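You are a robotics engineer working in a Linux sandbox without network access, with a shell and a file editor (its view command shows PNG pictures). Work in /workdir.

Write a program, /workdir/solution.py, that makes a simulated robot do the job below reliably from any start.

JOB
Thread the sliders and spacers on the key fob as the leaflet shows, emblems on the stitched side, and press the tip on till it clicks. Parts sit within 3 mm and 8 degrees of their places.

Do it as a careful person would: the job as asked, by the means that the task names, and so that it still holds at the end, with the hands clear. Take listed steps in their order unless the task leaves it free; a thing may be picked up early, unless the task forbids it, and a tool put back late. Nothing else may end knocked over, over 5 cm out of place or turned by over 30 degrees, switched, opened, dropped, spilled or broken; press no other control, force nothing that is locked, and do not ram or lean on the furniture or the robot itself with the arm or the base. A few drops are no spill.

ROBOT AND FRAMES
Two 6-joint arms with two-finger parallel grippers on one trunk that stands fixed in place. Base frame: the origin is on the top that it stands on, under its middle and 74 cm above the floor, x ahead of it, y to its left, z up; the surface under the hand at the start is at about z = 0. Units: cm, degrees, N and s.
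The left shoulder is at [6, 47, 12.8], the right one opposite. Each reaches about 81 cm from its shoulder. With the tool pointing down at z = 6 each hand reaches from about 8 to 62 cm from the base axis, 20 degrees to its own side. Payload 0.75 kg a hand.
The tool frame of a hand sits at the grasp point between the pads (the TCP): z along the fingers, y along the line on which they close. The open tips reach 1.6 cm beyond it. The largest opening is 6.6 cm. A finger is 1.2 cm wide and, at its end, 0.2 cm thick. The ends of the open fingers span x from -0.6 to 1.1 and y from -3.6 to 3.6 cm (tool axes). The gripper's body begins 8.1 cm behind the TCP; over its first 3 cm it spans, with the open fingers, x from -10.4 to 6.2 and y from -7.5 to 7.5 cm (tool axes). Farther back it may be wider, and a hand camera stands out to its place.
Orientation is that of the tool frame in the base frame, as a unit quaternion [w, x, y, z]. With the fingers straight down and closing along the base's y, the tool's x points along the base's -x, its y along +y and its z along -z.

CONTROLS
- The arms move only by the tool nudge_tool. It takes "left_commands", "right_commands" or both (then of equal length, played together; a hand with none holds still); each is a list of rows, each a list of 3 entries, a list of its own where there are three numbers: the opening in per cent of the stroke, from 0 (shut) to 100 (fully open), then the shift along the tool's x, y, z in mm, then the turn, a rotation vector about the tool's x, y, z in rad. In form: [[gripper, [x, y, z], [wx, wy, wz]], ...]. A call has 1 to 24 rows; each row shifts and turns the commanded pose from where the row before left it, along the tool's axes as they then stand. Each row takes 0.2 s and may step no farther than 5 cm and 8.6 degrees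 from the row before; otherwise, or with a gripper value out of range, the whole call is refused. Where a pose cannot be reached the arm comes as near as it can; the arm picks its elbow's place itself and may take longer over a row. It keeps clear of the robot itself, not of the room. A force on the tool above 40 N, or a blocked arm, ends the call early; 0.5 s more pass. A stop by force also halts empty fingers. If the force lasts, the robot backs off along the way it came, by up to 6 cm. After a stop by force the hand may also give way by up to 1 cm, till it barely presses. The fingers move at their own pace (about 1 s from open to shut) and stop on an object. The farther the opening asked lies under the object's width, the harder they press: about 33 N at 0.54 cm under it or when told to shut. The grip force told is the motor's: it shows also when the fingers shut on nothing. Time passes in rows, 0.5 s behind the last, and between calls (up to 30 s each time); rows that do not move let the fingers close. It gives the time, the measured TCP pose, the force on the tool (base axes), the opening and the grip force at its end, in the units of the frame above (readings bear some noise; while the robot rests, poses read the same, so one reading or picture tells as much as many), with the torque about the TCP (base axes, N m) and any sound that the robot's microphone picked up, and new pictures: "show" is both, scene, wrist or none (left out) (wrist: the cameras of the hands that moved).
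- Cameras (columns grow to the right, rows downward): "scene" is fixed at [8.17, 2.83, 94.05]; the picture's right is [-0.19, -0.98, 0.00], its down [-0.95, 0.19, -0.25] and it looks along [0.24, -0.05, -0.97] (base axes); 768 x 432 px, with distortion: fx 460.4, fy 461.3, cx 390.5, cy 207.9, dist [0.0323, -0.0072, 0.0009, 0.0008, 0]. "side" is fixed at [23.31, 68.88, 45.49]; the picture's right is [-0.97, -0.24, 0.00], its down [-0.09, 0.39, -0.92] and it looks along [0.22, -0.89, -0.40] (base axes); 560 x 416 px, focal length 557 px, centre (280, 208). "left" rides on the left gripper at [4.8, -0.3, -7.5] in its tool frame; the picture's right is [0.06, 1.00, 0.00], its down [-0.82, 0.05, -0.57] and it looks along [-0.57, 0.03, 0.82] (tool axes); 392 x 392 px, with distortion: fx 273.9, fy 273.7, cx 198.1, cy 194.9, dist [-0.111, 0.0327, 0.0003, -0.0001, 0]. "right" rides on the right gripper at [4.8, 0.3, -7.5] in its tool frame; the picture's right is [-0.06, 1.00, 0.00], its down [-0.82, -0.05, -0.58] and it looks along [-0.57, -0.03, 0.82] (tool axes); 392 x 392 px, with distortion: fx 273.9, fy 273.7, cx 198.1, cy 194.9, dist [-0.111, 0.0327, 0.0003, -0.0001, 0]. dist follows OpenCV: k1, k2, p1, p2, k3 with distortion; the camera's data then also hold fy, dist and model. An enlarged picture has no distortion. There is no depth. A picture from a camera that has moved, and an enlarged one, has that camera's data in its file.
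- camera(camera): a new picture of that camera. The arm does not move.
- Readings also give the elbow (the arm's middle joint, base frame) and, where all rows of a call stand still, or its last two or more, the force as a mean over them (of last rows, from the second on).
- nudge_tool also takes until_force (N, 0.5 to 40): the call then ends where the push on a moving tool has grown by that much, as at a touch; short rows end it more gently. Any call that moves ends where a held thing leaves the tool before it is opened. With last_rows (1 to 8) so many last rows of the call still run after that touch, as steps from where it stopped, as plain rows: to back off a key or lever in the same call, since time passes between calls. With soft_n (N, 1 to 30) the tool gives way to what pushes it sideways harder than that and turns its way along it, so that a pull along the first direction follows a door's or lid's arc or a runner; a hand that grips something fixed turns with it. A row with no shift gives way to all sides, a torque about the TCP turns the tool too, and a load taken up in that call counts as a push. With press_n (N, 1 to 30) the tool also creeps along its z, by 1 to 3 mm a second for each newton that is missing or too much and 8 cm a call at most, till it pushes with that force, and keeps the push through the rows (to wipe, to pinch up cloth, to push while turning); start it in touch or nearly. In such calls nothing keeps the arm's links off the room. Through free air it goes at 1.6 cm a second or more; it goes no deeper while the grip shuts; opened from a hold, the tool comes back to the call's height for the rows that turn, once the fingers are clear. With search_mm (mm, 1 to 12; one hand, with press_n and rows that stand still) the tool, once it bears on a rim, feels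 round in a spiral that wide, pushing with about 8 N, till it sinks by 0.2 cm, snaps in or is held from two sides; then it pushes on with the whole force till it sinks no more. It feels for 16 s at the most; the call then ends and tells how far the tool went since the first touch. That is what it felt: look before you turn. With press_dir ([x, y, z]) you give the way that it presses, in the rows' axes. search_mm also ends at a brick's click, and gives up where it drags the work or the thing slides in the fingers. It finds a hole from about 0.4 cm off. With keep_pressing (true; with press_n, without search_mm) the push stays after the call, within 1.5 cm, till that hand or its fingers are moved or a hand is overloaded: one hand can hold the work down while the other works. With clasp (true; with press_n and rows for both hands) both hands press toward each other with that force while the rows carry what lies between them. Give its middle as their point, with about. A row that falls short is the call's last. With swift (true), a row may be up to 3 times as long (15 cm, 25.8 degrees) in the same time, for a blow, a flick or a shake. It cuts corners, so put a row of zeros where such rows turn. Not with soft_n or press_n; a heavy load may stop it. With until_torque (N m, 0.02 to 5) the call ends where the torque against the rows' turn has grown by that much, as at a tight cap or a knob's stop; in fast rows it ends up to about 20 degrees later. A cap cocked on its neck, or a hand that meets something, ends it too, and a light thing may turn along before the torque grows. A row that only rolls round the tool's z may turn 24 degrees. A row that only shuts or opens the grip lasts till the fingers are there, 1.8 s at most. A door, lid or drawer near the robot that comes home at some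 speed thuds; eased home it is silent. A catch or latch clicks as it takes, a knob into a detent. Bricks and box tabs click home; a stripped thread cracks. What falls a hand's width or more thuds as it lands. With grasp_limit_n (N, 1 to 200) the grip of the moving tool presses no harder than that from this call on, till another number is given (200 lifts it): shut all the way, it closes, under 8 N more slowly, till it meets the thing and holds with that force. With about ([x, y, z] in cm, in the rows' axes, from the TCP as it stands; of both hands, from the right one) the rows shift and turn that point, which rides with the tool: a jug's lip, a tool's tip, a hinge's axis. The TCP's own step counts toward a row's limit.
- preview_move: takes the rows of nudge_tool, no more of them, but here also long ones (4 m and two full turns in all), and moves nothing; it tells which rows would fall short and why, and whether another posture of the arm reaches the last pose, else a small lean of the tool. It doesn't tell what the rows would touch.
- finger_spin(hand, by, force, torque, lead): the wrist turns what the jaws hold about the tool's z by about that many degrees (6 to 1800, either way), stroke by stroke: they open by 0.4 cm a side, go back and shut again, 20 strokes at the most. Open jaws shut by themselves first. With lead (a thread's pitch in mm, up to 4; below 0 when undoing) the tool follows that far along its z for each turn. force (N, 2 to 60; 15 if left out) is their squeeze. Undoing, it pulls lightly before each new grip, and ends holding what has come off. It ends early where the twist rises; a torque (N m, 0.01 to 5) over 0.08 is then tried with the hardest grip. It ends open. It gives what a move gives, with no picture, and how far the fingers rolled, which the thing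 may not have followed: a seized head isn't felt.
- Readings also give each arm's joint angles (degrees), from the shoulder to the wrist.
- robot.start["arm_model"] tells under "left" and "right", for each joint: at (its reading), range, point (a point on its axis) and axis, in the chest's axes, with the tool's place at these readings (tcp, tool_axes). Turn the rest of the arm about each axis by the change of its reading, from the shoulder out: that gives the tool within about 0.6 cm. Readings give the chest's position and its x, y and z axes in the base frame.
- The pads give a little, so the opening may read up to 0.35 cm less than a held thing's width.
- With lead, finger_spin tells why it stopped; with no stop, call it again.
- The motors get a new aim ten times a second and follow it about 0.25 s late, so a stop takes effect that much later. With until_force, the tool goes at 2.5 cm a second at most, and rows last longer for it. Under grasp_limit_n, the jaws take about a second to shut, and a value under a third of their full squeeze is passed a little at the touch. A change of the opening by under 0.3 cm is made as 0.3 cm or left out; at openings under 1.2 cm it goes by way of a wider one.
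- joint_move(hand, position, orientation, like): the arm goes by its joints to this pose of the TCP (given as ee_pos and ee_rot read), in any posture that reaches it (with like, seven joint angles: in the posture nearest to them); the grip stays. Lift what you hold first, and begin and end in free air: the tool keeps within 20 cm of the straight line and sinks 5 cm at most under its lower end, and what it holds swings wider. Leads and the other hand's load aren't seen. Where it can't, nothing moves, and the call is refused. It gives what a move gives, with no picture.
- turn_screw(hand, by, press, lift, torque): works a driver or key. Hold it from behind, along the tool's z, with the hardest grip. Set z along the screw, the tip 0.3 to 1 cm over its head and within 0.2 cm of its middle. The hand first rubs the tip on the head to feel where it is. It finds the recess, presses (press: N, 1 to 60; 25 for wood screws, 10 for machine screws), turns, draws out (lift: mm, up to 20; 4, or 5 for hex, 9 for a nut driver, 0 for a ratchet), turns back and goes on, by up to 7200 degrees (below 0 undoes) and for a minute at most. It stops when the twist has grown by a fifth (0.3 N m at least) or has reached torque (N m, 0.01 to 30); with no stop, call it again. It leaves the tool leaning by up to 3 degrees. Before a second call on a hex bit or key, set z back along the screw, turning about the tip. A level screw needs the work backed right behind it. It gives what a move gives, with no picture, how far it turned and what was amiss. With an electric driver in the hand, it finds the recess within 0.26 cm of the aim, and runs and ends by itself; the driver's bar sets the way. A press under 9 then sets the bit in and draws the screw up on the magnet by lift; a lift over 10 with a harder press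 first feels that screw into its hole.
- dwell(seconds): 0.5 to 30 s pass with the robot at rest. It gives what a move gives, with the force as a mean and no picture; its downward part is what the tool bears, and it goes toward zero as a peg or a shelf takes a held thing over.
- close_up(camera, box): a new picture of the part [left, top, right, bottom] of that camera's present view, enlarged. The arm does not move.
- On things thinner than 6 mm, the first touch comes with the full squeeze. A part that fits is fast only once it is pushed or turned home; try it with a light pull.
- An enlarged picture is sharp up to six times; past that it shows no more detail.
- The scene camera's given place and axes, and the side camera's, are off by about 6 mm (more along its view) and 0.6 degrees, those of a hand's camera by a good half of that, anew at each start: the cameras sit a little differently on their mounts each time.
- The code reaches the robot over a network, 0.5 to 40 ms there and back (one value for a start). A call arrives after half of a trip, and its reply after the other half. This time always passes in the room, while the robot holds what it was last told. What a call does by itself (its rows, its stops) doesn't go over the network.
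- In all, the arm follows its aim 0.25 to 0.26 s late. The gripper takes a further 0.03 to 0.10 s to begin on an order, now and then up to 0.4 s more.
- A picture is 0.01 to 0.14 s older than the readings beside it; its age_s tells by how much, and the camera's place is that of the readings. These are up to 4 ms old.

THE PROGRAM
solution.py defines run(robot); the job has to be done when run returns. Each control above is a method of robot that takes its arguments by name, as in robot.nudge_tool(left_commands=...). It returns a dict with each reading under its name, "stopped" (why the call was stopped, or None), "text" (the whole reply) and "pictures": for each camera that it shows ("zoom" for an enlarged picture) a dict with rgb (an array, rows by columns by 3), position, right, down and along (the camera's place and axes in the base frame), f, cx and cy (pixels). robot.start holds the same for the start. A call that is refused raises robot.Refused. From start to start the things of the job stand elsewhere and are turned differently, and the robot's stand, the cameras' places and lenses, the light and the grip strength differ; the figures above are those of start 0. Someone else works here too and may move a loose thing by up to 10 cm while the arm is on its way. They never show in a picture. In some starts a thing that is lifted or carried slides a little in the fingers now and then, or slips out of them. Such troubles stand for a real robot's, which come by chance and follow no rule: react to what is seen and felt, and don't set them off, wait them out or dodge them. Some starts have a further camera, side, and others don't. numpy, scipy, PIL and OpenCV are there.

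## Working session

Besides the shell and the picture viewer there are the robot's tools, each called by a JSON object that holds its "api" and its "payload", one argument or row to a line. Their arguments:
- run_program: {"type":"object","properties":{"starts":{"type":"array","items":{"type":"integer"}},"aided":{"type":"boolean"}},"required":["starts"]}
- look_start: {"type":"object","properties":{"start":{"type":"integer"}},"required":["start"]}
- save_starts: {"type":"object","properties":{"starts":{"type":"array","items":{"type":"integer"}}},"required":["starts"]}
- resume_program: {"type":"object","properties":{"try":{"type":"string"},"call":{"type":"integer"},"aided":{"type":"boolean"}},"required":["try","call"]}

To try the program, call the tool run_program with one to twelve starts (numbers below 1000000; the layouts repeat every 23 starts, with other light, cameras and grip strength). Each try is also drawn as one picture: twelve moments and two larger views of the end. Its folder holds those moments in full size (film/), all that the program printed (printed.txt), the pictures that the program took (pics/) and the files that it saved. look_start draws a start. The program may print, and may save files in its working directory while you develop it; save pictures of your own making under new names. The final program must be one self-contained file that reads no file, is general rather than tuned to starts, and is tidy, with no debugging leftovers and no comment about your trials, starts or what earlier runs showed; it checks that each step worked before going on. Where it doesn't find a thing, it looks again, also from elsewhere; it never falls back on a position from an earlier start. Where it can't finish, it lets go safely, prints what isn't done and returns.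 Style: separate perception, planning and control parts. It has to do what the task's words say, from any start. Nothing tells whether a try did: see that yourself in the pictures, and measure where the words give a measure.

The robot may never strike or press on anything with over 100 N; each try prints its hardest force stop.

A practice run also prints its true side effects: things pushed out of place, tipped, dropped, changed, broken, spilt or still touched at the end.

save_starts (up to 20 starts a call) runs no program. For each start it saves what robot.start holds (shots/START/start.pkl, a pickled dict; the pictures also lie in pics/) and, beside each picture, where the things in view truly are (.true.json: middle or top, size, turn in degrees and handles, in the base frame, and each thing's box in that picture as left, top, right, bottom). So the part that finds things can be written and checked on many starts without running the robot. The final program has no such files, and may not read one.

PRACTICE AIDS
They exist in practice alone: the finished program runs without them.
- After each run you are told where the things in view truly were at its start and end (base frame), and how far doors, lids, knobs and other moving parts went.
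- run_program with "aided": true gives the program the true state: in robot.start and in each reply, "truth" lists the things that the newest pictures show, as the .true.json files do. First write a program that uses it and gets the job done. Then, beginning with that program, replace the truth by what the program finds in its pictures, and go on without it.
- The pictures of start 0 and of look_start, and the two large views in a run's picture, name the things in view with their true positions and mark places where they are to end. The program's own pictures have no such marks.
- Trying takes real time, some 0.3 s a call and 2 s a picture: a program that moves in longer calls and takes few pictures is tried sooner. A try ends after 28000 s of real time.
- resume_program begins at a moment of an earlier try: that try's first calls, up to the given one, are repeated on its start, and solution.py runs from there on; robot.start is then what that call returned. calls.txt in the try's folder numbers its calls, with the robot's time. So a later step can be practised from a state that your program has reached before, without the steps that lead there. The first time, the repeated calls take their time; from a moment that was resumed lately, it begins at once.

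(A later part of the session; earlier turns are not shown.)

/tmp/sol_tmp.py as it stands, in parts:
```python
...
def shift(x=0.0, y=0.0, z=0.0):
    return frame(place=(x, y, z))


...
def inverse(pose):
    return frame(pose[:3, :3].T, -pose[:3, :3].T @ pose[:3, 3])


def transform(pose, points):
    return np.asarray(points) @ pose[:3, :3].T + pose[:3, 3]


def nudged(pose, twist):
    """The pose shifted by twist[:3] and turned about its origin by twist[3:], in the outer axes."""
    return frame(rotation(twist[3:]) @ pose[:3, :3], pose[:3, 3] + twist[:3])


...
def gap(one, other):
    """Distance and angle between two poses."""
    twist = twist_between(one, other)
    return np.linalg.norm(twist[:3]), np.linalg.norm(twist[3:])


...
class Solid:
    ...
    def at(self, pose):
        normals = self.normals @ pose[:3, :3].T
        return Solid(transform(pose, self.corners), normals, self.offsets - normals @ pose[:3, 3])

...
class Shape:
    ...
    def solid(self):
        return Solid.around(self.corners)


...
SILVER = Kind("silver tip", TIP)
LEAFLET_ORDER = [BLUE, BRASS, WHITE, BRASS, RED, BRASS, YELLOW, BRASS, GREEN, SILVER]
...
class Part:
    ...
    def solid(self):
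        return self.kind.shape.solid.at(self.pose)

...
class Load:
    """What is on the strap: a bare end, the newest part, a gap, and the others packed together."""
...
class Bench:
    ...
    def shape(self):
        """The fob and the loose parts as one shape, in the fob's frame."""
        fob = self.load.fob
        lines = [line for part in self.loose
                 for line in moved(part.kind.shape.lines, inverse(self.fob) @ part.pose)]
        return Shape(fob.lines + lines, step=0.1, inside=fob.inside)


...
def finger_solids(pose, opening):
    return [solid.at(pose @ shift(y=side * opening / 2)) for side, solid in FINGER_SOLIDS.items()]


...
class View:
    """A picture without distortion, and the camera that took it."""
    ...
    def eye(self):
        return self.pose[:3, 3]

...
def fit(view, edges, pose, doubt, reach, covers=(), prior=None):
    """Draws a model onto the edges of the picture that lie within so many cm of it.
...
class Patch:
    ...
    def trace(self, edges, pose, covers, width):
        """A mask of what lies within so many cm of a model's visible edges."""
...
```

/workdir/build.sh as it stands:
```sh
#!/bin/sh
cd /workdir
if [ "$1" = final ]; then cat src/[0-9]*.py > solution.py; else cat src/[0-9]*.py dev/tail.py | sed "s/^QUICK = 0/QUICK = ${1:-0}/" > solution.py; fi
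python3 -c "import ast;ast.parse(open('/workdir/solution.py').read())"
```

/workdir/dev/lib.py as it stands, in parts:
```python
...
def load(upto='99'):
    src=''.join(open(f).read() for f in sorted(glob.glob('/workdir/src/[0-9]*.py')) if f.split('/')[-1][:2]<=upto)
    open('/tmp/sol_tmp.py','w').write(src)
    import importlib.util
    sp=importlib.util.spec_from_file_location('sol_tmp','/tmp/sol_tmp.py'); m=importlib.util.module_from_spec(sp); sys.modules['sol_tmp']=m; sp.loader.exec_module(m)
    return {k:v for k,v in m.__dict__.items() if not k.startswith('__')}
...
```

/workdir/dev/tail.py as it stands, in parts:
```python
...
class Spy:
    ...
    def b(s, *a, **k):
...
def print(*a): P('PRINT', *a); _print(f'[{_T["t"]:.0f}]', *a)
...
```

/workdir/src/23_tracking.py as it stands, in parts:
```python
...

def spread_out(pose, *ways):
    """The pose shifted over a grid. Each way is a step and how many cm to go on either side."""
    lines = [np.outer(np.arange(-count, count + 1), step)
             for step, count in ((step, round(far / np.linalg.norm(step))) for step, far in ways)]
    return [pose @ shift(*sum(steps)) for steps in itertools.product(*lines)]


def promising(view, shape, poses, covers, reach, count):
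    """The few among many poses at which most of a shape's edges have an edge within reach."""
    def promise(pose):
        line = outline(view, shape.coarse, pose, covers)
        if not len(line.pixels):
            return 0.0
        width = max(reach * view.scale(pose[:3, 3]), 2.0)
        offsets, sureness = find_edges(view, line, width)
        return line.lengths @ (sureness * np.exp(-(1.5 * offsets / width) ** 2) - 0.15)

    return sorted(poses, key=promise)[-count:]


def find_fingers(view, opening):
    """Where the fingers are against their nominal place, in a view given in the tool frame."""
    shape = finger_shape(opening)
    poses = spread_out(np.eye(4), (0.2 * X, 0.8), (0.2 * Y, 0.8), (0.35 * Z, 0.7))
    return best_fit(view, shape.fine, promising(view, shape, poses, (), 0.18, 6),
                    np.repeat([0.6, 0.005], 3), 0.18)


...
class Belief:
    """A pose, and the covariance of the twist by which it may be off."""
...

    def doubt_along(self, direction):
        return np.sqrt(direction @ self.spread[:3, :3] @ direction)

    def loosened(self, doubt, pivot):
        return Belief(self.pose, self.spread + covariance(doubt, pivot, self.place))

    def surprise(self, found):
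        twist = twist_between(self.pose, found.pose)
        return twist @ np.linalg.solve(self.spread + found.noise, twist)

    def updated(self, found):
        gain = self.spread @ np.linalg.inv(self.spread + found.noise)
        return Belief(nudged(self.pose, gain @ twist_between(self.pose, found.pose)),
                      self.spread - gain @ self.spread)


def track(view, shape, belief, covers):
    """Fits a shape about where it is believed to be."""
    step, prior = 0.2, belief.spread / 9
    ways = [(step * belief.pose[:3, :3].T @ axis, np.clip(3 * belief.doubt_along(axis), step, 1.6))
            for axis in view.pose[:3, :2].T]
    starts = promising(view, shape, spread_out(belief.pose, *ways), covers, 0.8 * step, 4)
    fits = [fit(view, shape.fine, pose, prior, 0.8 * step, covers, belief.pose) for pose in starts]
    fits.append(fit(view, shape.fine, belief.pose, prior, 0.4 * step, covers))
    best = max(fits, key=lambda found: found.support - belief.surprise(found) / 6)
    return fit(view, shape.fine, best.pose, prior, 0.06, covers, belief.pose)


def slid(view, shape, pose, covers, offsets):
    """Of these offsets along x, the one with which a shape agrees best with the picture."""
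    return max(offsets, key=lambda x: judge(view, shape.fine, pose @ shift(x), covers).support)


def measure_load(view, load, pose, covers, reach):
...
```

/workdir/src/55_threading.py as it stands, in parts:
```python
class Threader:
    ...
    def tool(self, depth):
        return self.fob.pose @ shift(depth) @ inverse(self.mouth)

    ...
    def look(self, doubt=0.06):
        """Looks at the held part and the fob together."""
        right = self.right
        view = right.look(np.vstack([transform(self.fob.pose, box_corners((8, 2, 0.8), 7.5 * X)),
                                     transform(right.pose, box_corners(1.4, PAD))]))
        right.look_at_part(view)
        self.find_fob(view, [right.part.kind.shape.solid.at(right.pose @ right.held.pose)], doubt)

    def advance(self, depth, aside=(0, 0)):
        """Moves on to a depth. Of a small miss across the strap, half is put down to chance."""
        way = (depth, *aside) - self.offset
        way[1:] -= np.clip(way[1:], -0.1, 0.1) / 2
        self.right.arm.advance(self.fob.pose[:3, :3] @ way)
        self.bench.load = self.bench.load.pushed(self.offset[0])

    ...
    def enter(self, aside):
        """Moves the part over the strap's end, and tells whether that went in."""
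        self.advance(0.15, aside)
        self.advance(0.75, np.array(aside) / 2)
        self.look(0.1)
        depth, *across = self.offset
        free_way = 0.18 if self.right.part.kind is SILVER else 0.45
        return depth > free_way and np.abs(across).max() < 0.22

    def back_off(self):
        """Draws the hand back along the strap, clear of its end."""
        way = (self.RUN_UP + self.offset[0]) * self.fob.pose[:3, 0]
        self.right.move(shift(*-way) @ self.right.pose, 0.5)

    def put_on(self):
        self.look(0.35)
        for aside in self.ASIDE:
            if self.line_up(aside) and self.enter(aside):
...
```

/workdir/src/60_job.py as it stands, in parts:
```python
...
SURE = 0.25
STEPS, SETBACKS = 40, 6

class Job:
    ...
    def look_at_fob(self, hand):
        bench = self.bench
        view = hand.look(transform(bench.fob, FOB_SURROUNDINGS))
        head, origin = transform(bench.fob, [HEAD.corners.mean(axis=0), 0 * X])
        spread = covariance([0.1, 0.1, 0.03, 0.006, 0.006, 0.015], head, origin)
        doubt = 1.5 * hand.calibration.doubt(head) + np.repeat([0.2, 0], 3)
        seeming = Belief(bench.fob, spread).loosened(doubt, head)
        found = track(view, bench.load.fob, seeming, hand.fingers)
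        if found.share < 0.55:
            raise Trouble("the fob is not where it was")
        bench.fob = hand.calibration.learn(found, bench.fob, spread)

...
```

```bash
cd /workdir; python3 - <<'EOF'
def sub(f, a, b):
    s=open(f).read(); assert s.count(a)==1,(f,a,s.count(a))
    open(f,'w').write(s.replace(a,b))
s=open('src/23_tracking.py').read()
a=s.index('def track('); b=s.index('def slid(')
open('src/23_tracking.py','w').write(s[:a]+'''def track(view, shape, belief, covers):
    """Fits a shape about where it is believed to be, and then about the best place so far."""
    doubt = np.sqrt(np.trace(belief.spread[:3, :3]) / 3)
    count = int(np.clip(1000 * doubt, 100, 400))
    twists = np.random.default_rng(0).multivariate_normal(np.zeros(6), belief.spread, count)
    centre, best = belief.pose, fit(view, shape.fine, belief.pose, belief.spread / 9, 0.08, covers)
    for width in (1.15, 0.6):
        reach = np.clip(0.55 * width * doubt, 0.14, 0.4)
        poses = [nudged(centre, width * twist) for twist in twists]
        fits = [fit(view, shape.fine, pose, belief.spread / 3, reach, covers, belief.pose)
                for pose in promising(view, shape, poses, covers, reach, 5)]
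        best = max([best, *fits], key=lambda found: found.support - belief.surprise(found) / 6)
        centre = best.pose
    return fit(view, shape.fine, best.pose, belief.spread / 9, 0.06, covers, belief.pose)


'''+s[b:])
sub('src/23_tracking.py','''    def doubt_along(self, direction):
        return np.sqrt(direction @ self.spread[:3, :3] @ direction)

''','')
s=open('src/23_tracking.py').read()
a=s.index('def spread_out('); b=s.index('def promising(')
s=s[:a]+s[b:]
s=s.replace('''    poses = spread_out(np.eye(4), (0.2 * X, 0.8), (0.2 * Y, 0.8), (0.35 * Z, 0.7))
''','''    across, along = np.linspace(-1.2, 1.2, 13), np.linspace(-1.05, 1.05, 7)
    poses = [shift(*place) for place in itertools.product(across, across, along)]
''')
open('src/23_tracking.py','w').write(s)
sub('src/60_job.py','''        doubt = 1.5 * hand.calibration.doubt(head) + np.repeat([0.2, 0], 3)
        seeming = Belief(bench.fob, spread).loosened(doubt, head)
        found = track(view, bench.load.fob, seeming, hand.fingers)
        if found.share < 0.55:
''','''        for scale in (1.5, 2.3):
            doubt = scale * hand.calibration.doubt(head) + np.repeat([0.2, 0], 3)
            seeming = Belief(bench.fob, spread).loosened(doubt, head)
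            found = track(view, bench.load.fob, seeming, hand.fingers)
            if found.share > 0.75:
                break
        if found.share < 0.6:
''')
sub('src/55_threading.py','''        """Moves the part over the strap's end, and tells whether that went in."""
        self.advance(0.15, aside)
        self.advance(0.75, np.array(aside) / 2)
        self.look(0.1)
        depth, *across = self.offset
        free_way = 0.18 if self.right.part.kind is SILVER else 0.45
        return depth > free_way and np.abs(across).max() < 0.22
''','''        """Moves the part over the strap's end, and tells whether that went in.

        A part that has caught the tapered end may need a firmer push. The tip always does.
        """
        enough = 0.18 if self.right.part.kind is SILVER else 0.45
        self.advance(0.15, aside)
        for _ in range(3):
            self.advance(0.75, np.array(aside) / 2)
            self.look(0.1)
            depth, *across = self.offset
            if depth < 0.12 or np.abs(across).max() > 0.25:
                break
            if depth > enough:
                return True
        return False
''')
EOF
cat > dev/tr4.py <<'EOF'
import sys,glob,pickle,time; sys.path.insert(0,'/workdir/dev')
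from lib import *; G=load('55'); globals().update(G)
KIND={k.name:k for k in LEAFLET_ORDER}
res=[];t=time.time()
for d in sys.argv[1:]:
    L=pickle.load(open(f'/workdir/runs/{d}/log.pkl','rb'))['looks']
    for i,l in enumerate(L):
        if l['tag']=='thread' and len(l.get('fits',[]))==2 and l['kind']:
            v=View(*l['view']); tool=v.pose@inverse(l['mount']); k=KIND[l['kind']]
            f=l['fits'][0]; b=Belief(*f[3:5])
            r=track(View(v.rgb,l['mount'],v.focal,v.centre),k.model,b,finger_solids(np.eye(4),l['op']))
            held=b.updated(r).pose
            m=lambda p:transform(p,k.length/2*X)
            ld=l['bench']['load']; shape=Load(tuple(KIND[n] for n in ld[0]),ld[1],ld[2]).fob
            g=l['fits'][1]; b2=Belief(*g[3:5])
            r2=track(v,shape,b2,[k.shape.solid.at(tool@held),*finger_solids(tool,l['op']),*finger_solids(*l['other'])])
            res.append((np.linalg.norm(m(r.pose)-m(f[0])),r.share-f[2],gap(r2.pose,g[0])[0],r2.share-g[2]))
            if res[-1][0]>.06 or res[-1][2]>.1: print(d,i+1,k.name,np.round(res[-1],2),(inverse(g[0])@r2.pose)[:3,3].round(2),flush=True)
res=np.array(res); print(len(res),'mean',res.mean(0),'p90',np.percentile(res,90,axis=0),'t',(time.time()-t)/len(res))
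EOF
cd dev; (OMP_NUM_THREADS=1 python3 tr4.py 019_start233 019_start232 > /tmp/a.txt &  sleep 2; OMP_NUM_THREADS=1 python3 tr4.py 019_start230 019_start236 > /tmp/b.txt; wait); cat /tmp/a.txt /tmp/b.txt
```

```text
019_start233 92 white slider [0.   0.   0.21 0.06] [ 0.19  0.02 -0.09]
123 mean [ 0.    -0.     0.007  0.005] p90 [0.    0.    0.022 0.018] t 1.761291172446274
019_start230 36 blue slider [ 0.   -0.    0.11  0.06] [ 0.1  -0.01 -0.04]
019_start230 73 brass spacer [ 0.    0.    0.14 -0.03] [-0.13  0.01  0.05]
019_start236 75 yellow slider [ 0.   -0.    0.18  0.02] [ 0.15  0.01 -0.08]
94 mean [0.    0.    0.007 0.002] p90 [0.    0.    0.012 0.005] t 1.9076678524626063
```

```bash
cd /workdir; cat > /tmp/x.py <<'EOF'
import pickle,numpy as np
np.set_printoptions(precision=2,suppress=True,linewidth=200)
M=pickle.load(open('runs/019_start235/log.pkl','rb'))['moves']; D=np.pi/180
for m in M:
    if m['h']=='left' and 200<m['t']<245: print(round(m['t']),'q0-a0',(m['q0']-m['a0'])/D,'q1-a1',(m['q1']-m['a1'])/D,'sag',m['s0']/D,m['op'])
EOF
python3 /tmp/x.py; sed -n 165,172p runs/019_start235/calls.txt | cut -c1-260
```

```text
204 q0-a0 [ 1.01 -0.49  0.49 -0.85 -0.1   0.9 ] q1-a1 [ 0.   -0.7   0.74  0.52  0.3  -0.52] sag [ 1.05 -0.14  0.6  -0.76  0.12  0.81] 3.64
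205 q0-a0 [ 0.   -0.7   0.74  0.52  0.3  -0.52] q1-a1 [-0.16 -0.65 -0.31  0.18  0.13  0.02] sag [ 0.09 -0.04  0.35  0.11  0.07 -0.09] 3.64
207 q0-a0 [-0.16 -0.65 -0.31  0.18  0.13  0.02] q1-a1 [-0.15 -0.63 -0.57  0.62  0.49 -0.58] sag [ 0.01  0.02  0.18  0.02 -0.08  0.17] 3.64
208 q0-a0 [-0.15 -0.63 -0.57  0.62  0.49 -0.58] q1-a1 [ 0.07 -0.57 -0.47  0.65  0.47 -0.74] sag [ 0.01  0.04 -0.06  0.35  0.18 -0.26] 3.64
210 q0-a0 [ 0.07 -0.57 -0.47  0.65  0.47 -0.74] q1-a1 [ 0.06 -0.53 -0.52  0.79  0.55 -0.9 ] sag [ 0.02  0.1  -0.03  0.44  0.22 -0.47] 2.2
213 q0-a0 [ 0.02  0.1  -0.03  0.44  0.22 -0.47] q1-a1 [ 0.04  0.1  -0.03  0.36  0.22 -0.83] sag [ 0.02  0.1  -0.03  0.44  0.22 -0.47] 3.39
214 q0-a0 [ 0.04  0.1  -0.03  0.36  0.22 -0.83] q1-a1 [ 0.11  1.24  0.55  0.16  0.07 -0.39] sag [ 0.02  0.1  -0.03  0.44  0.22 -0.47] 3.39
218 q0-a0 [ 0.11  1.24  0.55  0.16  0.07 -0.39] q1-a1 [ 0.78 -0.68  1.05 -1.02  0.1   0.62] sag [ 0.04  0.47  0.07  0.37  0.29 -0.58] 3.39
219 q0-a0 [ 0.78 -0.68  1.05 -1.02  0.1   0.62] q1-a1 [ 1.31 -0.57  0.89 -1.06  0.55  0.92] sag [ 0.76  0.09  0.49 -0.59  0.33  0.21] 3.39
235 q0-a0 [ 1.31 -0.57  0.89 -1.06  0.55  0.92] q1-a1 [ 0.21 -0.68  0.96  0.21  0.48 -0.43] sag [ 1.07  0.1   0.47 -0.82  0.35  0.61] 3.71
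236 q0-a0 [ 0.21 -0.68  0.96  0.21  0.48 -0.43] q1-a1 [-0.12 -0.62 -0.09  0.46  0.3  -0.61] sag [ 0.26  0.02  0.5  -0.15  0.26 -0.06] 3.71
237 q0-a0 [-0.12 -0.62 -0.09  0.46  0.3  -0.61] q1-a1 [ 0.08  1.09  0.92 -0.08 -0.22 -0.16] sag [ 0.08  0.06  0.4   0.18  0.1  -0.33] 3.71
241 q0-a0 [ 0.08  1.09  0.92 -0.08 -0.22 -0.16] q1-a1 [ 0.55 -0.63  0.85 -0.8   0.2   0.54] sag [ 0.08  0.34  0.45  0.13  0.04 -0.36] 3.71
242 q0-a0 [ 0.55 -0.63  0.85 -0.8   0.2   0.54] q1-a1 [ 1.2  -0.56  0.05 -1.06  0.71  0.73] sag [ 0.58  0.11  0.41 -0.47  0.36  0.19] 3.71
165 206.7 s close_up
166 208.4 s nudge_tool
167 209.7 s nudge_tool
168 211.6 s nudge_tool
169 212.9 s nudge_tool
170 214.5 s nudge_tool
171 218.4 s nudge_tool
172 219.2 s nudge_tool
```

```bash
cd /workdir; sed -i 's/^STEPS, SETBACKS = 40, 6/STEPS, SETBACKS = 40, 10/' src/60_job.py; ./build.sh; python3 dev/lint.py solution.py | tail -5
```

```text
undefined []
unused []
attrs ['as_matrix', 'as_rotvec', 'close_up', 'cycle', 'deepcopy', 'default_rng', 'elements', 'equations', 'format_exc', 'from_euler', 'from_matrix', 'from_quat', 'multivariate_normal', 'nudge_tool', 'process_time', 'product', 'time', 'write']
long [344, 452, 592, 653, 693, 704, 743, 784, 1000, 1014, 1114, 1235, 1300, 1529, 1545, 1640, 1667, 1706, 1800, 1848, 1925, 2338, 2543, 2545, 2555, 2571, 2574, 2577, 2581, 2583, 2585, 2586, 2588, 2590, 2596, 2598, 2600, 2606, 2607, 2613, 2616, 2617, 2621, 2622, 2623, 2625, 2627, 2629, 2635, 2637, 2645]
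```

{"api": "run_program", "payload": {
  "starts": [238,239,241,243,244,245,246,247,248,249,250,251]
}}

```text
start 238: the program ran to its end; ended at 700 s after 503 calls; force stops 0; side effects: none; picture: runs/020_start238/film.png
truly, at the start (base frame, cm): slider key fob middle [32.0, 6.2, 2.0], turned 89.0 degrees; blue slider middle [39.7, 9.2, 2.0], turned -11.0 degrees; brass spacer middle [47.9, 9.1, 2.0], turned -152.0 degrees; white slider middle [43.1, 19.7, 2.0], turned 163.0 degrees; brass spacer middle [42.1, -2.1, 2.0], turned -106.0 degrees; red slider middle [36.5, -0.2, 2.0], turned 47.0 degrees; brass spacer middle [35.0, 34.5, 2.0], turned 115.0 degrees; yellow slider middle [47.4, -6.6, 2.0], turned 175.0 degrees; brass spacer middle [42.6, 0.6, 2.0], turned -81.0 degrees; green slider middle [31.1, 25.9, 2.0], turned -154.0 degrees; silver strap tip middle [28.0, -12.3, 2.0], turned -92.0 degrees; key fob board middle [35.0, 4.6, 0.7], turned -92.0 degrees; key fob leaflet middle [62.2, 13.2, 13.3], turned -92.0 degrees
truly, at the end (base frame, cm): slider key fob middle [32.2, 6.1, 2.0], turned -125.0 degrees; blue slider middle [32.2, 7.9, 2.0], turned -91.0 degrees; brass spacer middle [32.1, 0.2, 2.0], turned -91.0 degrees; white slider middle [32.2, 5.7, 2.0], turned 89.0 degrees; brass spacer middle [32.2, 6.8, 2.0], turned -91.0 degrees; red slider middle [32.2, 3.5, 2.0], turned 89.0 degrees; brass spacer middle [32.2, 4.6, 2.0], turned 89.0 degrees; yellow slider middle [32.1, 1.3, 2.0], turned -91.0 degrees; brass spacer middle [32.1, 2.4, 2.0], turned -91.0 degrees; green slider middle [32.1, -0.9, 2.0], turned -91.0 degrees; silver strap tip middle [32.1, -2.8, 2.0], turned -53.0 degrees; yellow duster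 middle [31.2, 60.9, 2.3], its own corners [[42.1, 63.5, 0.2], [32.7, 61.8, 0.1], [23.5, 51.8, 0.1], [33.3, 63.8, 6.2]], 20% lying open
[699] Done: all parts are on the fob, and the tip has clicked.
[699] threaded 10 sim 699.2 cpu 189 real 1644 looks 90 calls 503

start 239: the program ran to its end; ended at 678 s after 485 calls; force stops 0; side effects: none; picture: runs/020_start239/film.png
truly, at the start (base frame, cm): slider key fob middle [32.6, 6.8, 2.0], turned 91.0 degrees; blue slider middle [47.1, 1.5, 2.0], turned 163.0 degrees; brass spacer middle [45.0, 12.6, 2.0], turned 67.0 degrees; white slider middle [36.9, 0.1, 2.0], turned 74.0 degrees; brass spacer middle [50.8, 16.0, 0.4], turned -82.0 degrees; red slider middle [43.0, -15.1, 2.0], turned 21.0 degrees; brass spacer middle [32.9, 32.1, 2.0], turned 104.0 degrees; yellow slider middle [43.4, -1.2, 2.0], turned 111.0 degrees; brass spacer middle [42.6, -10.7, 2.0], turned -141.0 degrees; green slider middle [25.2, 30.5, 2.0], turned 46.0 degrees; silver strap tip middle [29.5, -11.9, 2.0], turned -89.0 degrees; key fob board middle [35.6, 5.3, 0.7], turned -89.0 degrees; key fob leaflet middle [63.6, 4.1, 13.3], turned -89.0 degrees
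truly, at the end (base frame, cm): slider key fob middle [32.7, 6.8, 2.0], turned -25.0 degrees; blue slider middle [32.6, 8.6, 2.0], turned 91.0 degrees; brass spacer middle [32.7, 5.3, 2.0], turned 91.0 degrees; white slider middle [32.6, 6.4, 2.0], turned 91.0 degrees; brass spacer middle [32.7, 0.9, 2.0], turned 91.0 degrees; red slider middle [32.7, 4.2, 2.0], turned 91.0 degrees; brass spacer middle [32.6, 7.5, 2.0], turned 91.0 degrees; yellow slider middle [32.7, 2.0, 2.0], turned 91.0 degrees; brass spacer middle [32.7, 3.1, 2.0], turned -89.0 degrees; green slider middle [32.8, -0.3, 2.0], turned -89.0 degrees; silver strap tip middle [32.8, -2.2, 2.0], turned -96.0 degrees; yellow duster middle [31.2, 60.9, 2.3], its own corners [[42.1, 63.5, 0.2], [32.7, 61.8, 0.1], [23.5, 51.8, 0.1], [33.3, 63.8, 6.2]], 20% lying open
[678] Done: all parts are on the fob, and the tip has clicked.
[678] threaded 10 sim 677.7 cpu 178 real 1531 looks 92 calls 485

start 241: the program ran to its end; ended at 783 s after 561 calls; force stops 0; side effects: none; picture: runs/020_start241/film.png
truly, at the start (base frame, cm): slider key fob middle [32.5, -2.0, 2.0], turned 90.0 degrees; blue slider middle [37.9, -10.7, 2.0], turned -153.0 degrees; brass spacer middle [41.7, 5.1, 2.0], turned -107.0 degrees; white slider middle [51.3, -8.3, 0.6], turned 57.0 degrees; brass spacer middle [40.0, -0.1, 2.0], turned -148.0 degrees; red slider middle [51.4, 2.1, 0.6], turned 29.0 degrees; brass spacer middle [34.3, 22.6, 2.0], turned 97.0 degrees; yellow slider middle [39.5, 9.4, 2.0], turned 178.0 degrees; brass spacer middle [45.7, -17.3, 2.0], turned 71.0 degrees; green slider middle [25.3, 13.6, 2.0], turned 116.0 degrees; silver strap tip middle [29.0, -20.5, 2.0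], turned -90.0 degrees; key fob board middle [35.5, -3.5, 0.7], turned -90.0 degrees; key fob leaflet middle [65.6, 7.6, 13.3], turned -84.0 degrees; yellow duster middle [31.2, 50.9, 2.3], its own corners [[42.1, 53.5, 0.2], [32.7, 51.8, 0.1], [23.5, 41.8, 0.1], [33.3, 53.8, 6.2]], 20% lying open
truly, at the end (base frame, cm): slider key fob middle [32.9, -2.1, 2.0], turned -52.0 degrees; blue slider middle [32.9, -0.3, 2.0], turned -89.0 degrees; brass spacer middle [33.0, -3.6, 2.0], turned -89.0 degrees; white slider middle [33.0, -2.5, 2.0], turned 91.0 degrees; brass spacer middle [33.0, -5.8, 2.0], turned -89.0 degrees; red slider middle [33.0, -4.7, 2.0], turned 91.0 degrees; brass spacer middle [33.1, -8.0, 2.0], turned 91.0 degrees; yellow slider middle [33.1, -6.9, 2.0], turned 91.0 degrees; brass spacer middle [32.9, -1.4, 2.0], turned 91.0 degrees; green slider middle [33.1, -9.1, 2.0], turned -89.0 degrees; silver strap tip middle [33.2, -11.0, 2.0], turned -91.0 degrees; yellow duster middle [31.2, 50.9, 2.3], its own corners [[42.1, 53.5, 0.2], [32.7, 51.8, 0.1], [23.5, 41.8, 0.1], [33.3, 53.8, 6.2]], 20% lying open
[782] Done: all parts are on the fob, and the tip has clicked.
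[782] threaded 10 sim 782.5 cpu 202 real 1746 looks 99 calls 561

start 243: the program ran to its end; ended at 703 s after 496 calls; force stops 0; side effects: none; picture: runs/020_start243/film.png
truly, at the start (base frame, cm): slider key fob middle [32.5, 3.0, 2.0], turned 90.0 degrees; blue slider middle [38.2, -3.1, 2.0], turned -53.0 degrees; brass spacer middle [49.4, 7.2, 2.0], turned -170.0 degrees; white slider middle [39.2, -12.9, 2.0], turned -140.0 degrees; brass spacer middle [50.7, -15.9, 1.2], turned -90.0 degrees; red slider middle [51.0, -12.6, 0.6], turned 18.0 degrees; brass spacer middle [28.2, 22.9, 2.0], turned -11.0 degrees; yellow slider middle [42.4, -4.1, 2.0], turned 125.0 degrees; brass spacer middle [45.5, -19.8, 2.0], turned -52.0 degrees; green slider middle [28.9, 28.8, 2.0], turned 110.0 degrees; silver strap tip middle [29.0, -15.5, 2.0], turned -90.0 degrees; key fob board middle [35.5, 1.5, 0.7], turned -90.0 degrees; key fob leaflet middle [65.5, -6.4, 13.3], turned -96.0 degrees
truly, at the end (base frame, cm): slider key fob middle [32.4, 2.9, 2.0], turned -122.0 degrees; blue slider middle [32.3, 4.7, 2.0], turned -89.0 degrees; brass spacer middle [32.5, -0.9, 2.0], turned -89.0 degrees; white slider middle [32.4, 2.4, 2.0], turned -89.0 degrees; brass spacer middle [32.4, 3.5, 2.0], turned -89.0 degrees; red slider middle [32.5, 0.2, 2.0], turned 91.0 degrees; brass spacer middle [32.4, 1.3, 2.0], turned -89.0 degrees; yellow slider middle [32.5, -2.0, 2.0], turned 91.0 degrees; brass spacer middle [32.5, -3.1, 2.0], turned 91.0 degrees; green slider middle [32.5, -4.2, 2.0], turned -89.0 degrees; silver strap tip middle [32.6, -6.0, 2.0], turned -81.0 degrees; yellow duster middle [31.2, 55.9, 2.3], its own corners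 [[42.1, 58.5, 0.2], [32.7, 56.9, 0.1], [23.5, 46.8, 0.1], [33.2, 58.8, 6.2]], 20% lying open
[702] Done: all parts are on the fob, and the tip has clicked.
[702] threaded 10 sim 702.5 cpu 203 real 1636 looks 95 calls 496

start 244: the program ran to its end; ended at 703 s after 520 calls; force stops 0; side effects: none; picture: runs/020_start244/film.png
truly, at the start (base frame, cm): slider key fob middle [32.5, 8.0, 2.0], turned 90.0 degrees; blue slider middle [40.5, 6.3, 2.0], turned -6.0 degrees; brass spacer middle [43.9, 14.6, 2.0], turned 21.0 degrees; white slider middle [47.9, 12.9, 2.0], turned -113.0 degrees; brass spacer middle [45.3, 7.9, 2.0], turned 1.0 degrees; red slider middle [47.3, -4.6, 2.0], turned -110.0 degrees; brass spacer middle [26.1, 24.4, 2.0], turned -157.0 degrees; yellow slider middle [43.2, -7.8, 2.0], turned -81.0 degrees; brass spacer middle [51.3, -4.2, 0.6], turned -150.0 degrees; green slider middle [32.0, 26.4, 2.0], turned 151.0 degrees; silver strap tip middle [29.0, -10.5, 2.0], turned -90.0 degrees; key fob board middle [35.5, 6.5, 0.7], turned -90.0 degrees; key fob leaflet middle [65.5, 11.3, 13.3], turned -86.0 degrees; yellow duster middle [31.2, 60.9, 2.3], its own corners [[42.1, 63.5, 0.2], [32.7, 61.8, 0.1], [23.5, 51.8, 0.1], [33.3, 63.8, 6.2]], 20% lying open
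truly, at the end (base frame, cm): slider key fob middle [32.6, 7.9, 2.0], turned 31.0 degrees; blue slider middle [32.5, 9.7, 2.0], turned -90.0 degrees; brass spacer middle [32.6, 2.0, 2.0], turned 90.0 degrees; white slider middle [32.5, 7.5, 2.0], turned -90.0 degrees; brass spacer middle [32.6, 4.2, 2.0], turned -90.0 degrees; red slider middle [32.6, 5.3, 2.0], turned -90.0 degrees; brass spacer middle [32.5, 8.6, 2.0], turned -90.0 degrees; yellow slider middle [32.6, 3.1, 2.0], turned -90.0 degrees; brass spacer middle [32.6, 6.4, 2.0], turned -90.0 degrees; green slider middle [32.6, 0.9, 2.0], turned 90.0 degrees; silver strap tip middle [32.6, -1.0, 2.0], turned -98.0 degrees; yellow duster middle [31.2, 60.9, 2.3], its own corners [[42.1, 63.5, 0.2], [32.7, 61.8, 0.1], [23.5, 51.8, 0.1], [33.3, 63.8, 6.2]], 20% lying open
[703] Done: all parts are on the fob, and the tip has clicked.
[703] threaded 10 sim 702.6 cpu 178 real 1550 looks 92 calls 520

start 245: the program ran to its end; ended at 581 s after 408 calls; force stops 0; side effects: none; picture: runs/020_start245/film.png
truly, at the start (base frame, cm): slider key fob middle [32.5, -7.0, 2.0], turned 90.0 degrees; blue slider middle [37.0, -30.4, 2.0], turned 162.0 degrees; brass spacer middle [37.5, 2.7, 2.0], turned -5.0 degrees; white slider middle [40.4, -16.0, 2.0], turned 167.0 degrees; brass spacer middle [38.0, -11.3, 2.0], turned 163.0 degrees; red slider middle [50.4, -29.4, 1.2], turned -91.0 degrees; brass spacer middle [30.0, 17.8, 2.0], turned -169.0 degrees; yellow slider middle [46.3, -11.8, 2.0], turned -179.0 degrees; brass spacer middle [45.5, -6.5, 2.0], turned -89.0 degrees; green slider middle [36.8, 13.7, 2.0], turned -32.0 degrees; silver strap tip middle [29.0,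 -25.5, 2.0], turned -90.0 degrees; key fob board middle [35.5, -8.5, 0.7], turned -90.0 degrees; key fob leaflet middle [65.6, -5.4, 13.3], turned -91.0 degrees
truly, at the end (base frame, cm): slider key fob middle [32.5, -7.1, 2.0], turned -130.0 degrees; blue slider middle [32.5, -5.3, 2.0], turned -90.0 degrees; brass spacer middle [32.5, -8.6, 2.0], turned 90.0 degrees; white slider middle [32.5, -7.5, 2.0], turned 90.0 degrees; brass spacer middle [32.4, -13.0, 2.0], turned 90.0 degrees; red slider middle [32.5, -9.7, 2.0], turned -90.0 degrees; brass spacer middle [32.5, -6.4, 2.0], turned 90.0 degrees; yellow slider middle [32.4, -11.9, 2.0], turned -90.0 degrees; brass spacer middle [32.4, -10.8, 2.0], turned -90.0 degrees; green slider middle [32.4, -14.2, 2.0], turned -90.0 degrees; silver strap tip middle [32.5, -16.0, 2.0], turned -58.0 degrees; yellow duster middle [31.2, 45.9, 2.3], its own corners [[42.1, 48.5, 0.2], [32.7, 46.8, 0.1], [23.5, 36.8, 0.1], [33.3, 48.8, 6.2]], 20% lying open; key fob board middle [35.5, -8.5, 0.7], turned -90.0 degrees
[580] Done: all parts are on the fob, and the tip has clicked.
[580] threaded 10 sim 580.5 cpu 176 real 1381 looks 80 calls 408

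start 246: the program ran to its end; ended at 620 s after 426 calls; force stops 0; side effects: none; picture: runs/020_start246/film.png
truly, at the start (base frame, cm): slider key fob middle [31.4, 0.5, 2.0], turned 89.0 degrees; blue slider middle [38.7, -12.1, 2.0], turned 139.0 degrees; brass spacer middle [48.3, 12.7, 2.0], turned 26.0 degrees; white slider middle [41.9, 6.0, 2.0], turned 110.0 degrees; brass spacer middle [36.1, -18.3, 2.0], turned -90.0 degrees; red slider middle [47.8, -6.1, 2.0], turned 178.0 degrees; brass spacer middle [30.6, 19.2, 2.0], turned 88.0 degrees; yellow slider middle [39.9, -4.9, 2.0], turned 94.0 degrees; brass spacer middle [43.8, -2.0, 2.0], turned 68.0 degrees; green slider middle [34.4, 14.0, 2.0], turned -48.0 degrees; silver strap tip middle [27.4, -17.9, 2.0], turned -92.0 degrees; key fob board middle [34.3, -1.1, 0.7], turned -91.0 degrees; key fob leaflet middle [65.2, -9.5, 13.3], turned -90.0 degrees; yellow duster middle [31.2, 50.9, 2.3], its own corners [[42.1, 53.5, 0.2], [32.7, 51.8, 0.1], [23.5, 41.8, 0.1], [33.3, 53.8, 6.2]], 20% lying open
truly, at the end (base frame, cm): slider key fob middle [31.5, 0.4, 2.0], turned -139.0 degrees; blue slider middle [31.5, 2.2, 2.0], turned 88.0 degrees; brass spacer middle [31.4, -3.3, 2.0], turned 88.0 degrees; white slider middle [31.5, 0.0, 2.0], turned 88.0 degrees; brass spacer middle [31.5, 1.1, 2.0], turned -92.0 degrees; red slider middle [31.5, -2.2, 2.0], turned -92.0 degrees; brass spacer middle [31.5, -1.1, 2.0], turned 88.0 degrees; yellow slider middle [31.4, -4.4, 2.0], turned 88.0 degrees; brass spacer middle [31.4, -5.5, 2.0], turned 88.0 degrees; green slider middle [31.3, -6.6, 2.0], turned -92.0 degrees; silver strap tip middle [31.2, -8.5,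 2.0], turned -64.0 degrees; yellow duster middle [31.2, 50.9, 2.3], its own corners [[42.1, 53.5, 0.2], [32.7, 51.8, 0.1], [23.5, 41.8, 0.1], [33.3, 53.8, 6.2]], 20% lying open
[620] Done: all parts are on the fob, and the tip has clicked.
[620] threaded 10 sim 619.7 cpu 185 real 1499 looks 86 calls 426

start 247: the program ran to its end; ended at 822 s after 571 calls; force stops 0; side effects: none; picture: runs/020_start247/film.png
truly, at the start (base frame, cm): slider key fob middle [31.5, 3.3, 2.0], turned 89.0 degrees; blue slider middle [37.0, -6.8, 2.0], turned -76.0 degrees; brass spacer middle [51.4, 7.8, 0.6], turned 1.0 degrees; white slider middle [38.3, 13.8, 2.0], turned -114.0 degrees; brass spacer middle [47.6, 13.3, 2.0], turned 73.0 degrees; red slider middle [42.0, -0.8, 2.0], turned -168.0 degrees; brass spacer middle [34.2, 19.1, 2.0], turned -113.0 degrees; yellow slider middle [49.3, -2.9, 0.6], turned 9.0 degrees; brass spacer middle [36.0, 10.2, 2.0], turned -160.0 degrees; green slider middle [34.2, 24.1, 2.0], turned 154.0 degrees; silver strap tip middle [27.6, -15.1, 2.0], turned -91.0 degrees; key fob board middle [34.4, 1.8, 0.7], turned -91.0 degrees; key fob leaflet middle [65.7, -8.4, 13.3], turned -85.0 degrees
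truly, at the end (base frame, cm): slider key fob middle [31.4, 3.2, 2.0], turned -60.0 degrees; blue slider middle [31.4, 5.0, 2.0], turned -91.0 degrees; brass spacer middle [31.4, 1.7, 2.0], turned -91.0 degrees; white slider middle [31.4, 2.8, 2.0], turned -91.0 degrees; brass spacer middle [31.4, 3.9, 2.0], turned -91.0 degrees; red slider middle [31.3, 0.6, 2.0], turned -91.0 degrees; brass spacer middle [31.3, -0.5, 2.0], turned 89.0 degrees; yellow slider middle [31.3, -1.6, 2.0], turned 89.0 degrees; brass spacer middle [31.3, -2.7, 2.0], turned -91.0 degrees; green slider middle [31.3, -3.9, 2.0], turned -91.0 degrees; silver strap tip middle [31.3, -5.7, 2.0], turned -118.0 degrees; yellow duster middle [31.2, 55.9, 2.3], its own corners [[42.1, 58.5, 0.2], [32.7, 56.8, 0.1], [23.5, 46.8, 0.1], [33.3, 58.8, 6.2]], 20% lying open
[576] Looking again, as the yellow slider is not where it was.
[821] Done: all parts are on the fob, and the tip has clicked.
[821] threaded 10 sim 821.4 cpu 211 real 1835 looks 101 calls 571

start 248: the program ran to its end; ended at 760 s after 585 calls; force stops 0; side effects: none; picture: runs/020_start248/film.png
truly, at the start (base frame, cm): slider key fob middle [32.3, -5.0, 2.0], turned 91.0 degrees; blue slider middle [48.9, 3.1, 2.0], turned 49.0 degrees; brass spacer middle [45.9, -11.0, 2.0], turned 148.0 degrees; white slider middle [40.5, -6.9, 2.0], turned 123.0 degrees; brass spacer middle [43.1, 0.7, 2.0], turned 131.0 degrees; red slider middle [39.5, 3.1, 2.0], turned 17.0 degrees; brass spacer middle [33.6, 18.7, 2.0], turned -107.0 degrees; yellow slider middle [48.1, -22.5, 2.0], turned -61.0 degrees; brass spacer middle [50.2, -3.3, 0.4], turned 172.0 degrees; green slider middle [28.5, 20.8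, 2.0], turned 115.0 degrees; silver strap tip middle [29.0, -23.6, 2.0], turned -89.0 degrees; key fob board middle [35.3, -6.5, 0.7], turned -89.0 degrees; key fob leaflet middle [62.5, -18.9, 13.3], turned -92.0 degrees; yellow duster middle [31.2, 45.9, 2.3], its own corners [[42.1, 48.5, 0.2], [32.7, 46.8, 0.1], [23.5, 36.8, 0.1], [33.3, 48.8, 6.2]], 20% lying open
truly, at the end (base frame, cm): slider key fob middle [30.8, 2.2, 2.0], turned 91.0 degrees; blue slider middle [26.9, -13.6, 2.0], turned 30.0 degrees; brass spacer middle [45.9, -11.0, 2.0], turned 148.0 degrees; white slider middle [40.5, -6.9, 2.0], turned 123.0 degrees; brass spacer middle [24.3, -9.7, 2.0], turned 120.0 degrees; red slider middle [39.1, -13.4, 2.0], turned 0.0 degrees; brass spacer middle [26.7, -19.8, 2.0], turned -91.0 degrees; yellow slider middle [48.1, -22.5, 2.0], turned -61.0 degrees; brass spacer middle [50.2, -3.3, 0.4], turned 172.0 degrees; green slider middle [34.3, -21.6, 2.0], turned 89.0 degrees; silver strap tip middle [29.0, -23.6, 2.0], turned -89.0 degrees; yellow duster middle [31.2, 45.9, 2.3], its own corners [[42.1, 48.5, 0.2], [32.7, 46.8, 0.1], [23.5, 36.8, 0.1], [33.3, 48.8, 6.2]], 20% lying open
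[140] Looking again, as the brass spacer is not where it was.
[311] Looking again, as the brass spacer cannot be grasped.
[368] Looking again, as the brass spacer cannot be grasped.
[424] Looking again, as the brass spacer cannot be grasped.
[478] Looking again, as the brass spacer cannot be grasped.
[537] Looking again, as the brass spacer cannot be grasped.
[596] Looking again, as the brass spacer cannot be grasped.
[652] Looking again, as the brass spacer cannot be grasped.
[705] Looking again, as the brass spacer cannot be grasped.
[760] Looking again, as the brass spacer cannot be grasped.
[760] Not done: blue slider, brass spacer, white slider, brass spacer, red slider, brass spacer, yellow slider, brass spacer, green slider, silver tip
[760] threaded 0 sim 760.2 cpu 303 real 1602 looks 62 calls 585

start 249: the program ran to its end; ended at 701 s after 477 calls; force stops 0; side effects: none; picture: runs/020_start249/film.png
truly, at the start (base frame, cm): slider key fob middle [31.7, 11.3, 2.0], turned 90.0 degrees; blue slider middle [51.5, -0.6, 0.6], turned 160.0 degrees; brass spacer middle [47.2, 16.5, 2.0], turned -20.0 degrees; white slider middle [50.0, 27.6, 1.2], turned -92.0 degrees; brass spacer middle [41.6, -10.8, 2.0], turned 75.0 degrees; red slider middle [41.6, -3.4, 2.0], turned -30.0 degrees; brass spacer middle [28.4, 31.6, 2.0], turned -134.0 degrees; yellow slider middle [36.9, -6.3, 2.0], turned 144.0 degrees; brass spacer middle [46.4, 12.4, 2.0], turned 6.0 degrees; green slider middle [33.9, 35.3, 2.0], turned -121.0 degrees; silver strap tip middle [28.3, -7.2, 2.0], turned -90.0 degrees; key fob board middle [34.7, 9.9, 0.7], turned -90.0 degrees; key fob leaflet middle [65.7, 5.1, 13.3], turned -85.0 degrees
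truly, at the end (base frame, cm): slider key fob middle [31.7, 11.2, 2.0], turned -157.0 degrees; blue slider middle [31.7, 12.9, 2.0], turned -90.0 degrees; brass spacer middle [31.8, 5.2, 2.0], turned -90.0 degrees; white slider middle [31.7, 10.7, 2.0], turned -90.0 degrees; brass spacer middle [31.7, 7.4, 2.0], turned 90.0 degrees; red slider middle [31.7, 8.5, 2.0], turned 90.0 degrees; brass spacer middle [31.7, 9.6, 2.0], turned -90.0 degrees; yellow slider middle [31.8, 6.3, 2.0], turned -90.0 degrees; brass spacer middle [31.7, 11.8, 2.0], turned 90.0 degrees; green slider middle [31.8, 4.1, 2.0], turned 91.0 degrees; silver strap tip middle [31.8, 2.3, 2.0], turned -76.0 degrees; yellow duster middle [31.2, 60.9, 2.3], its own corners [[42.1, 63.5, 0.2], [32.7, 61.8, 0.1], [23.5, 51.8, 0.1], [33.3, 63.8, 6.2]], 20% lying open; key fob board middle [34.7, 9.9, 0.7], turned -90.0 degrees
[700] Done: all parts are on the fob, and the tip has clicked.
[700] threaded 10 sim 700.2 cpu 190 real 1594 looks 93 calls 477

start 250: the program ran to its end; ended at 763 s after 560 calls; force stops 0; side effects: none; picture: runs/020_start250/film.png
truly, at the start (base frame, cm): slider key fob middle [31.3, 9.3, 2.0], turned 89.0 degrees; blue slider middle [41.1, -0.8, 2.0], turned 71.0 degrees; brass spacer middle [38.0, 27.3, 2.0], turned -171.0 degrees; white slider middle [43.5, 9.9, 2.0], turned 155.0 degrees; brass spacer middle [39.1, 15.5, 2.0], turned -144.0 degrees; red slider middle [51.0, -12.9, 0.6], turned -169.0 degrees; brass spacer middle [28.9, 34.6, 2.0], turned -1.0 degrees; yellow slider middle [36.6, 4.4, 2.0], turned -5.0 degrees; brass spacer middle [43.5, -7.7, 2.0], turned -150.0 degrees; green slider middle [25.2, 32.6, 2.0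], turned -39.0 degrees; silver strap tip middle [27.5, -9.2, 2.0], turned -91.0 degrees; key fob board middle [34.3, 7.8, 0.7], turned -91.0 degrees; key fob leaflet middle [67.6, 11.0, 13.3], turned -88.0 degrees; yellow duster middle [31.2, 60.9, 2.3], its own corners [[42.1, 63.5, 0.2], [32.7, 61.9, 0.1], [23.5, 51.8, 0.1], [33.2, 63.8, 6.2]], 20% lying open
truly, at the end (base frame, cm): slider key fob middle [30.2, 3.3, 2.0], turned -59.0 degrees; blue slider middle [30.2, 5.1, 2.0], turned 91.0 degrees; brass spacer middle [30.3, -2.6, 2.0], turned 91.0 degrees; white slider middle [30.2, 2.9, 2.0], turned 91.0 degrees; brass spacer middle [30.2, 1.8, 2.0], turned -89.0 degrees; red slider middle [30.2, 0.7, 2.0], turned -89.0 degrees; brass spacer middle [30.3, -0.4, 2.0], turned 91.0 degrees; yellow slider middle [30.3, -1.5, 2.0], turned 91.0 degrees; brass spacer middle [30.2, 4.0, 2.0], turned -89.0 degrees; green slider middle [30.3, -3.8, 2.0], turned -89.0 degrees; silver strap tip middle [30.4, -5.6, 2.0], turned -173.0 degrees; yellow duster middle [31.2, 60.9, 2.3], its own corners [[42.1, 63.5, 0.2], [32.7, 61.9, 0.1], [23.5, 51.8, 0.1], [33.2, 63.8, 6.2]], 20% lying open
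[185] Looking again, as the right camera does not find the fob.
[762] Done: all parts are on the fob, and the tip has clicked.
[762] threaded 10 sim 762.3 cpu 192 real 1666 looks 99 calls 560

start 251: the program ran to its end; ended at 624 s after 466 calls; force stops 0; side effects: none; picture: runs/020_start251/film.png
truly, at the start (base frame, cm): slider key fob middle [30.7, 11.6, 2.0], turned 84.0 degrees; blue slider middle [39.6, 21.2, 2.0], turned -140.0 degrees; brass spacer middle [43.8, 1.1, 2.0], turned 90.0 degrees; white slider middle [42.0, 6.7, 2.0], turned -120.0 degrees; brass spacer middle [42.5, -7.7, 2.0], turned 10.0 degrees; red slider middle [36.2, -2.4, 2.0], turned -11.0 degrees; brass spacer middle [33.7, 28.7, 2.0], turned -63.0 degrees; yellow slider middle [43.9, 14.8, 2.0], turned -146.0 degrees; brass spacer middle [46.5, 4.4, 2.0], turned 176.0 degrees; green slider middle [25.6, 26.9, 2.0], turned 161.0 degrees; silver strap tip middle [25.3, -6.5, 2.0], turned -96.0 degrees; key fob board middle [33.6, 9.8, 0.7], turned -96.0 degrees; key fob leaflet middle [65.8, 6.1, 13.3], turned -94.0 degrees
truly, at the end (base frame, cm): slider key fob middle [30.7, 11.6, 2.0], turned -148.0 degrees; blue slider middle [30.9, 13.3, 2.0], turned -97.0 degrees; brass spacer middle [30.8, 12.2, 2.0], turned 83.0 degrees; white slider middle [30.6, 11.2, 2.0], turned -97.0 degrees; brass spacer middle [30.5, 10.1, 2.0], turned 83.0 degrees; red slider middle [30.4, 9.0, 2.0], turned 84.0 degrees; brass spacer middle [30.3, 7.9, 2.0], turned -96.0 degrees; yellow slider middle [30.1, 6.8, 2.0], turned -96.0 degrees; brass spacer middle [30.0, 5.7, 2.0], turned 84.0 degrees; green slider middle [29.9, 4.6, 2.0], turned 84.0 degrees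; silver strap tip middle [29.7, 2.7, 2.0], turned -85.0 degrees; yellow duster middle [31.2, 65.9, 2.3], its own corners [[42.1, 68.5, 0.2], [32.7, 66.9, 0.1], [23.5, 56.8, 0.1], [33.2, 68.8, 6.2]], 20% lying open; key fob board middle [33.6, 9.8, 0.7], turned -96.0 degrees
[623] Done: all parts are on the fob, and the tip has clicked.
[623] threaded 10 sim 623.3 cpu 175 real 1474 looks 83 calls 466
```

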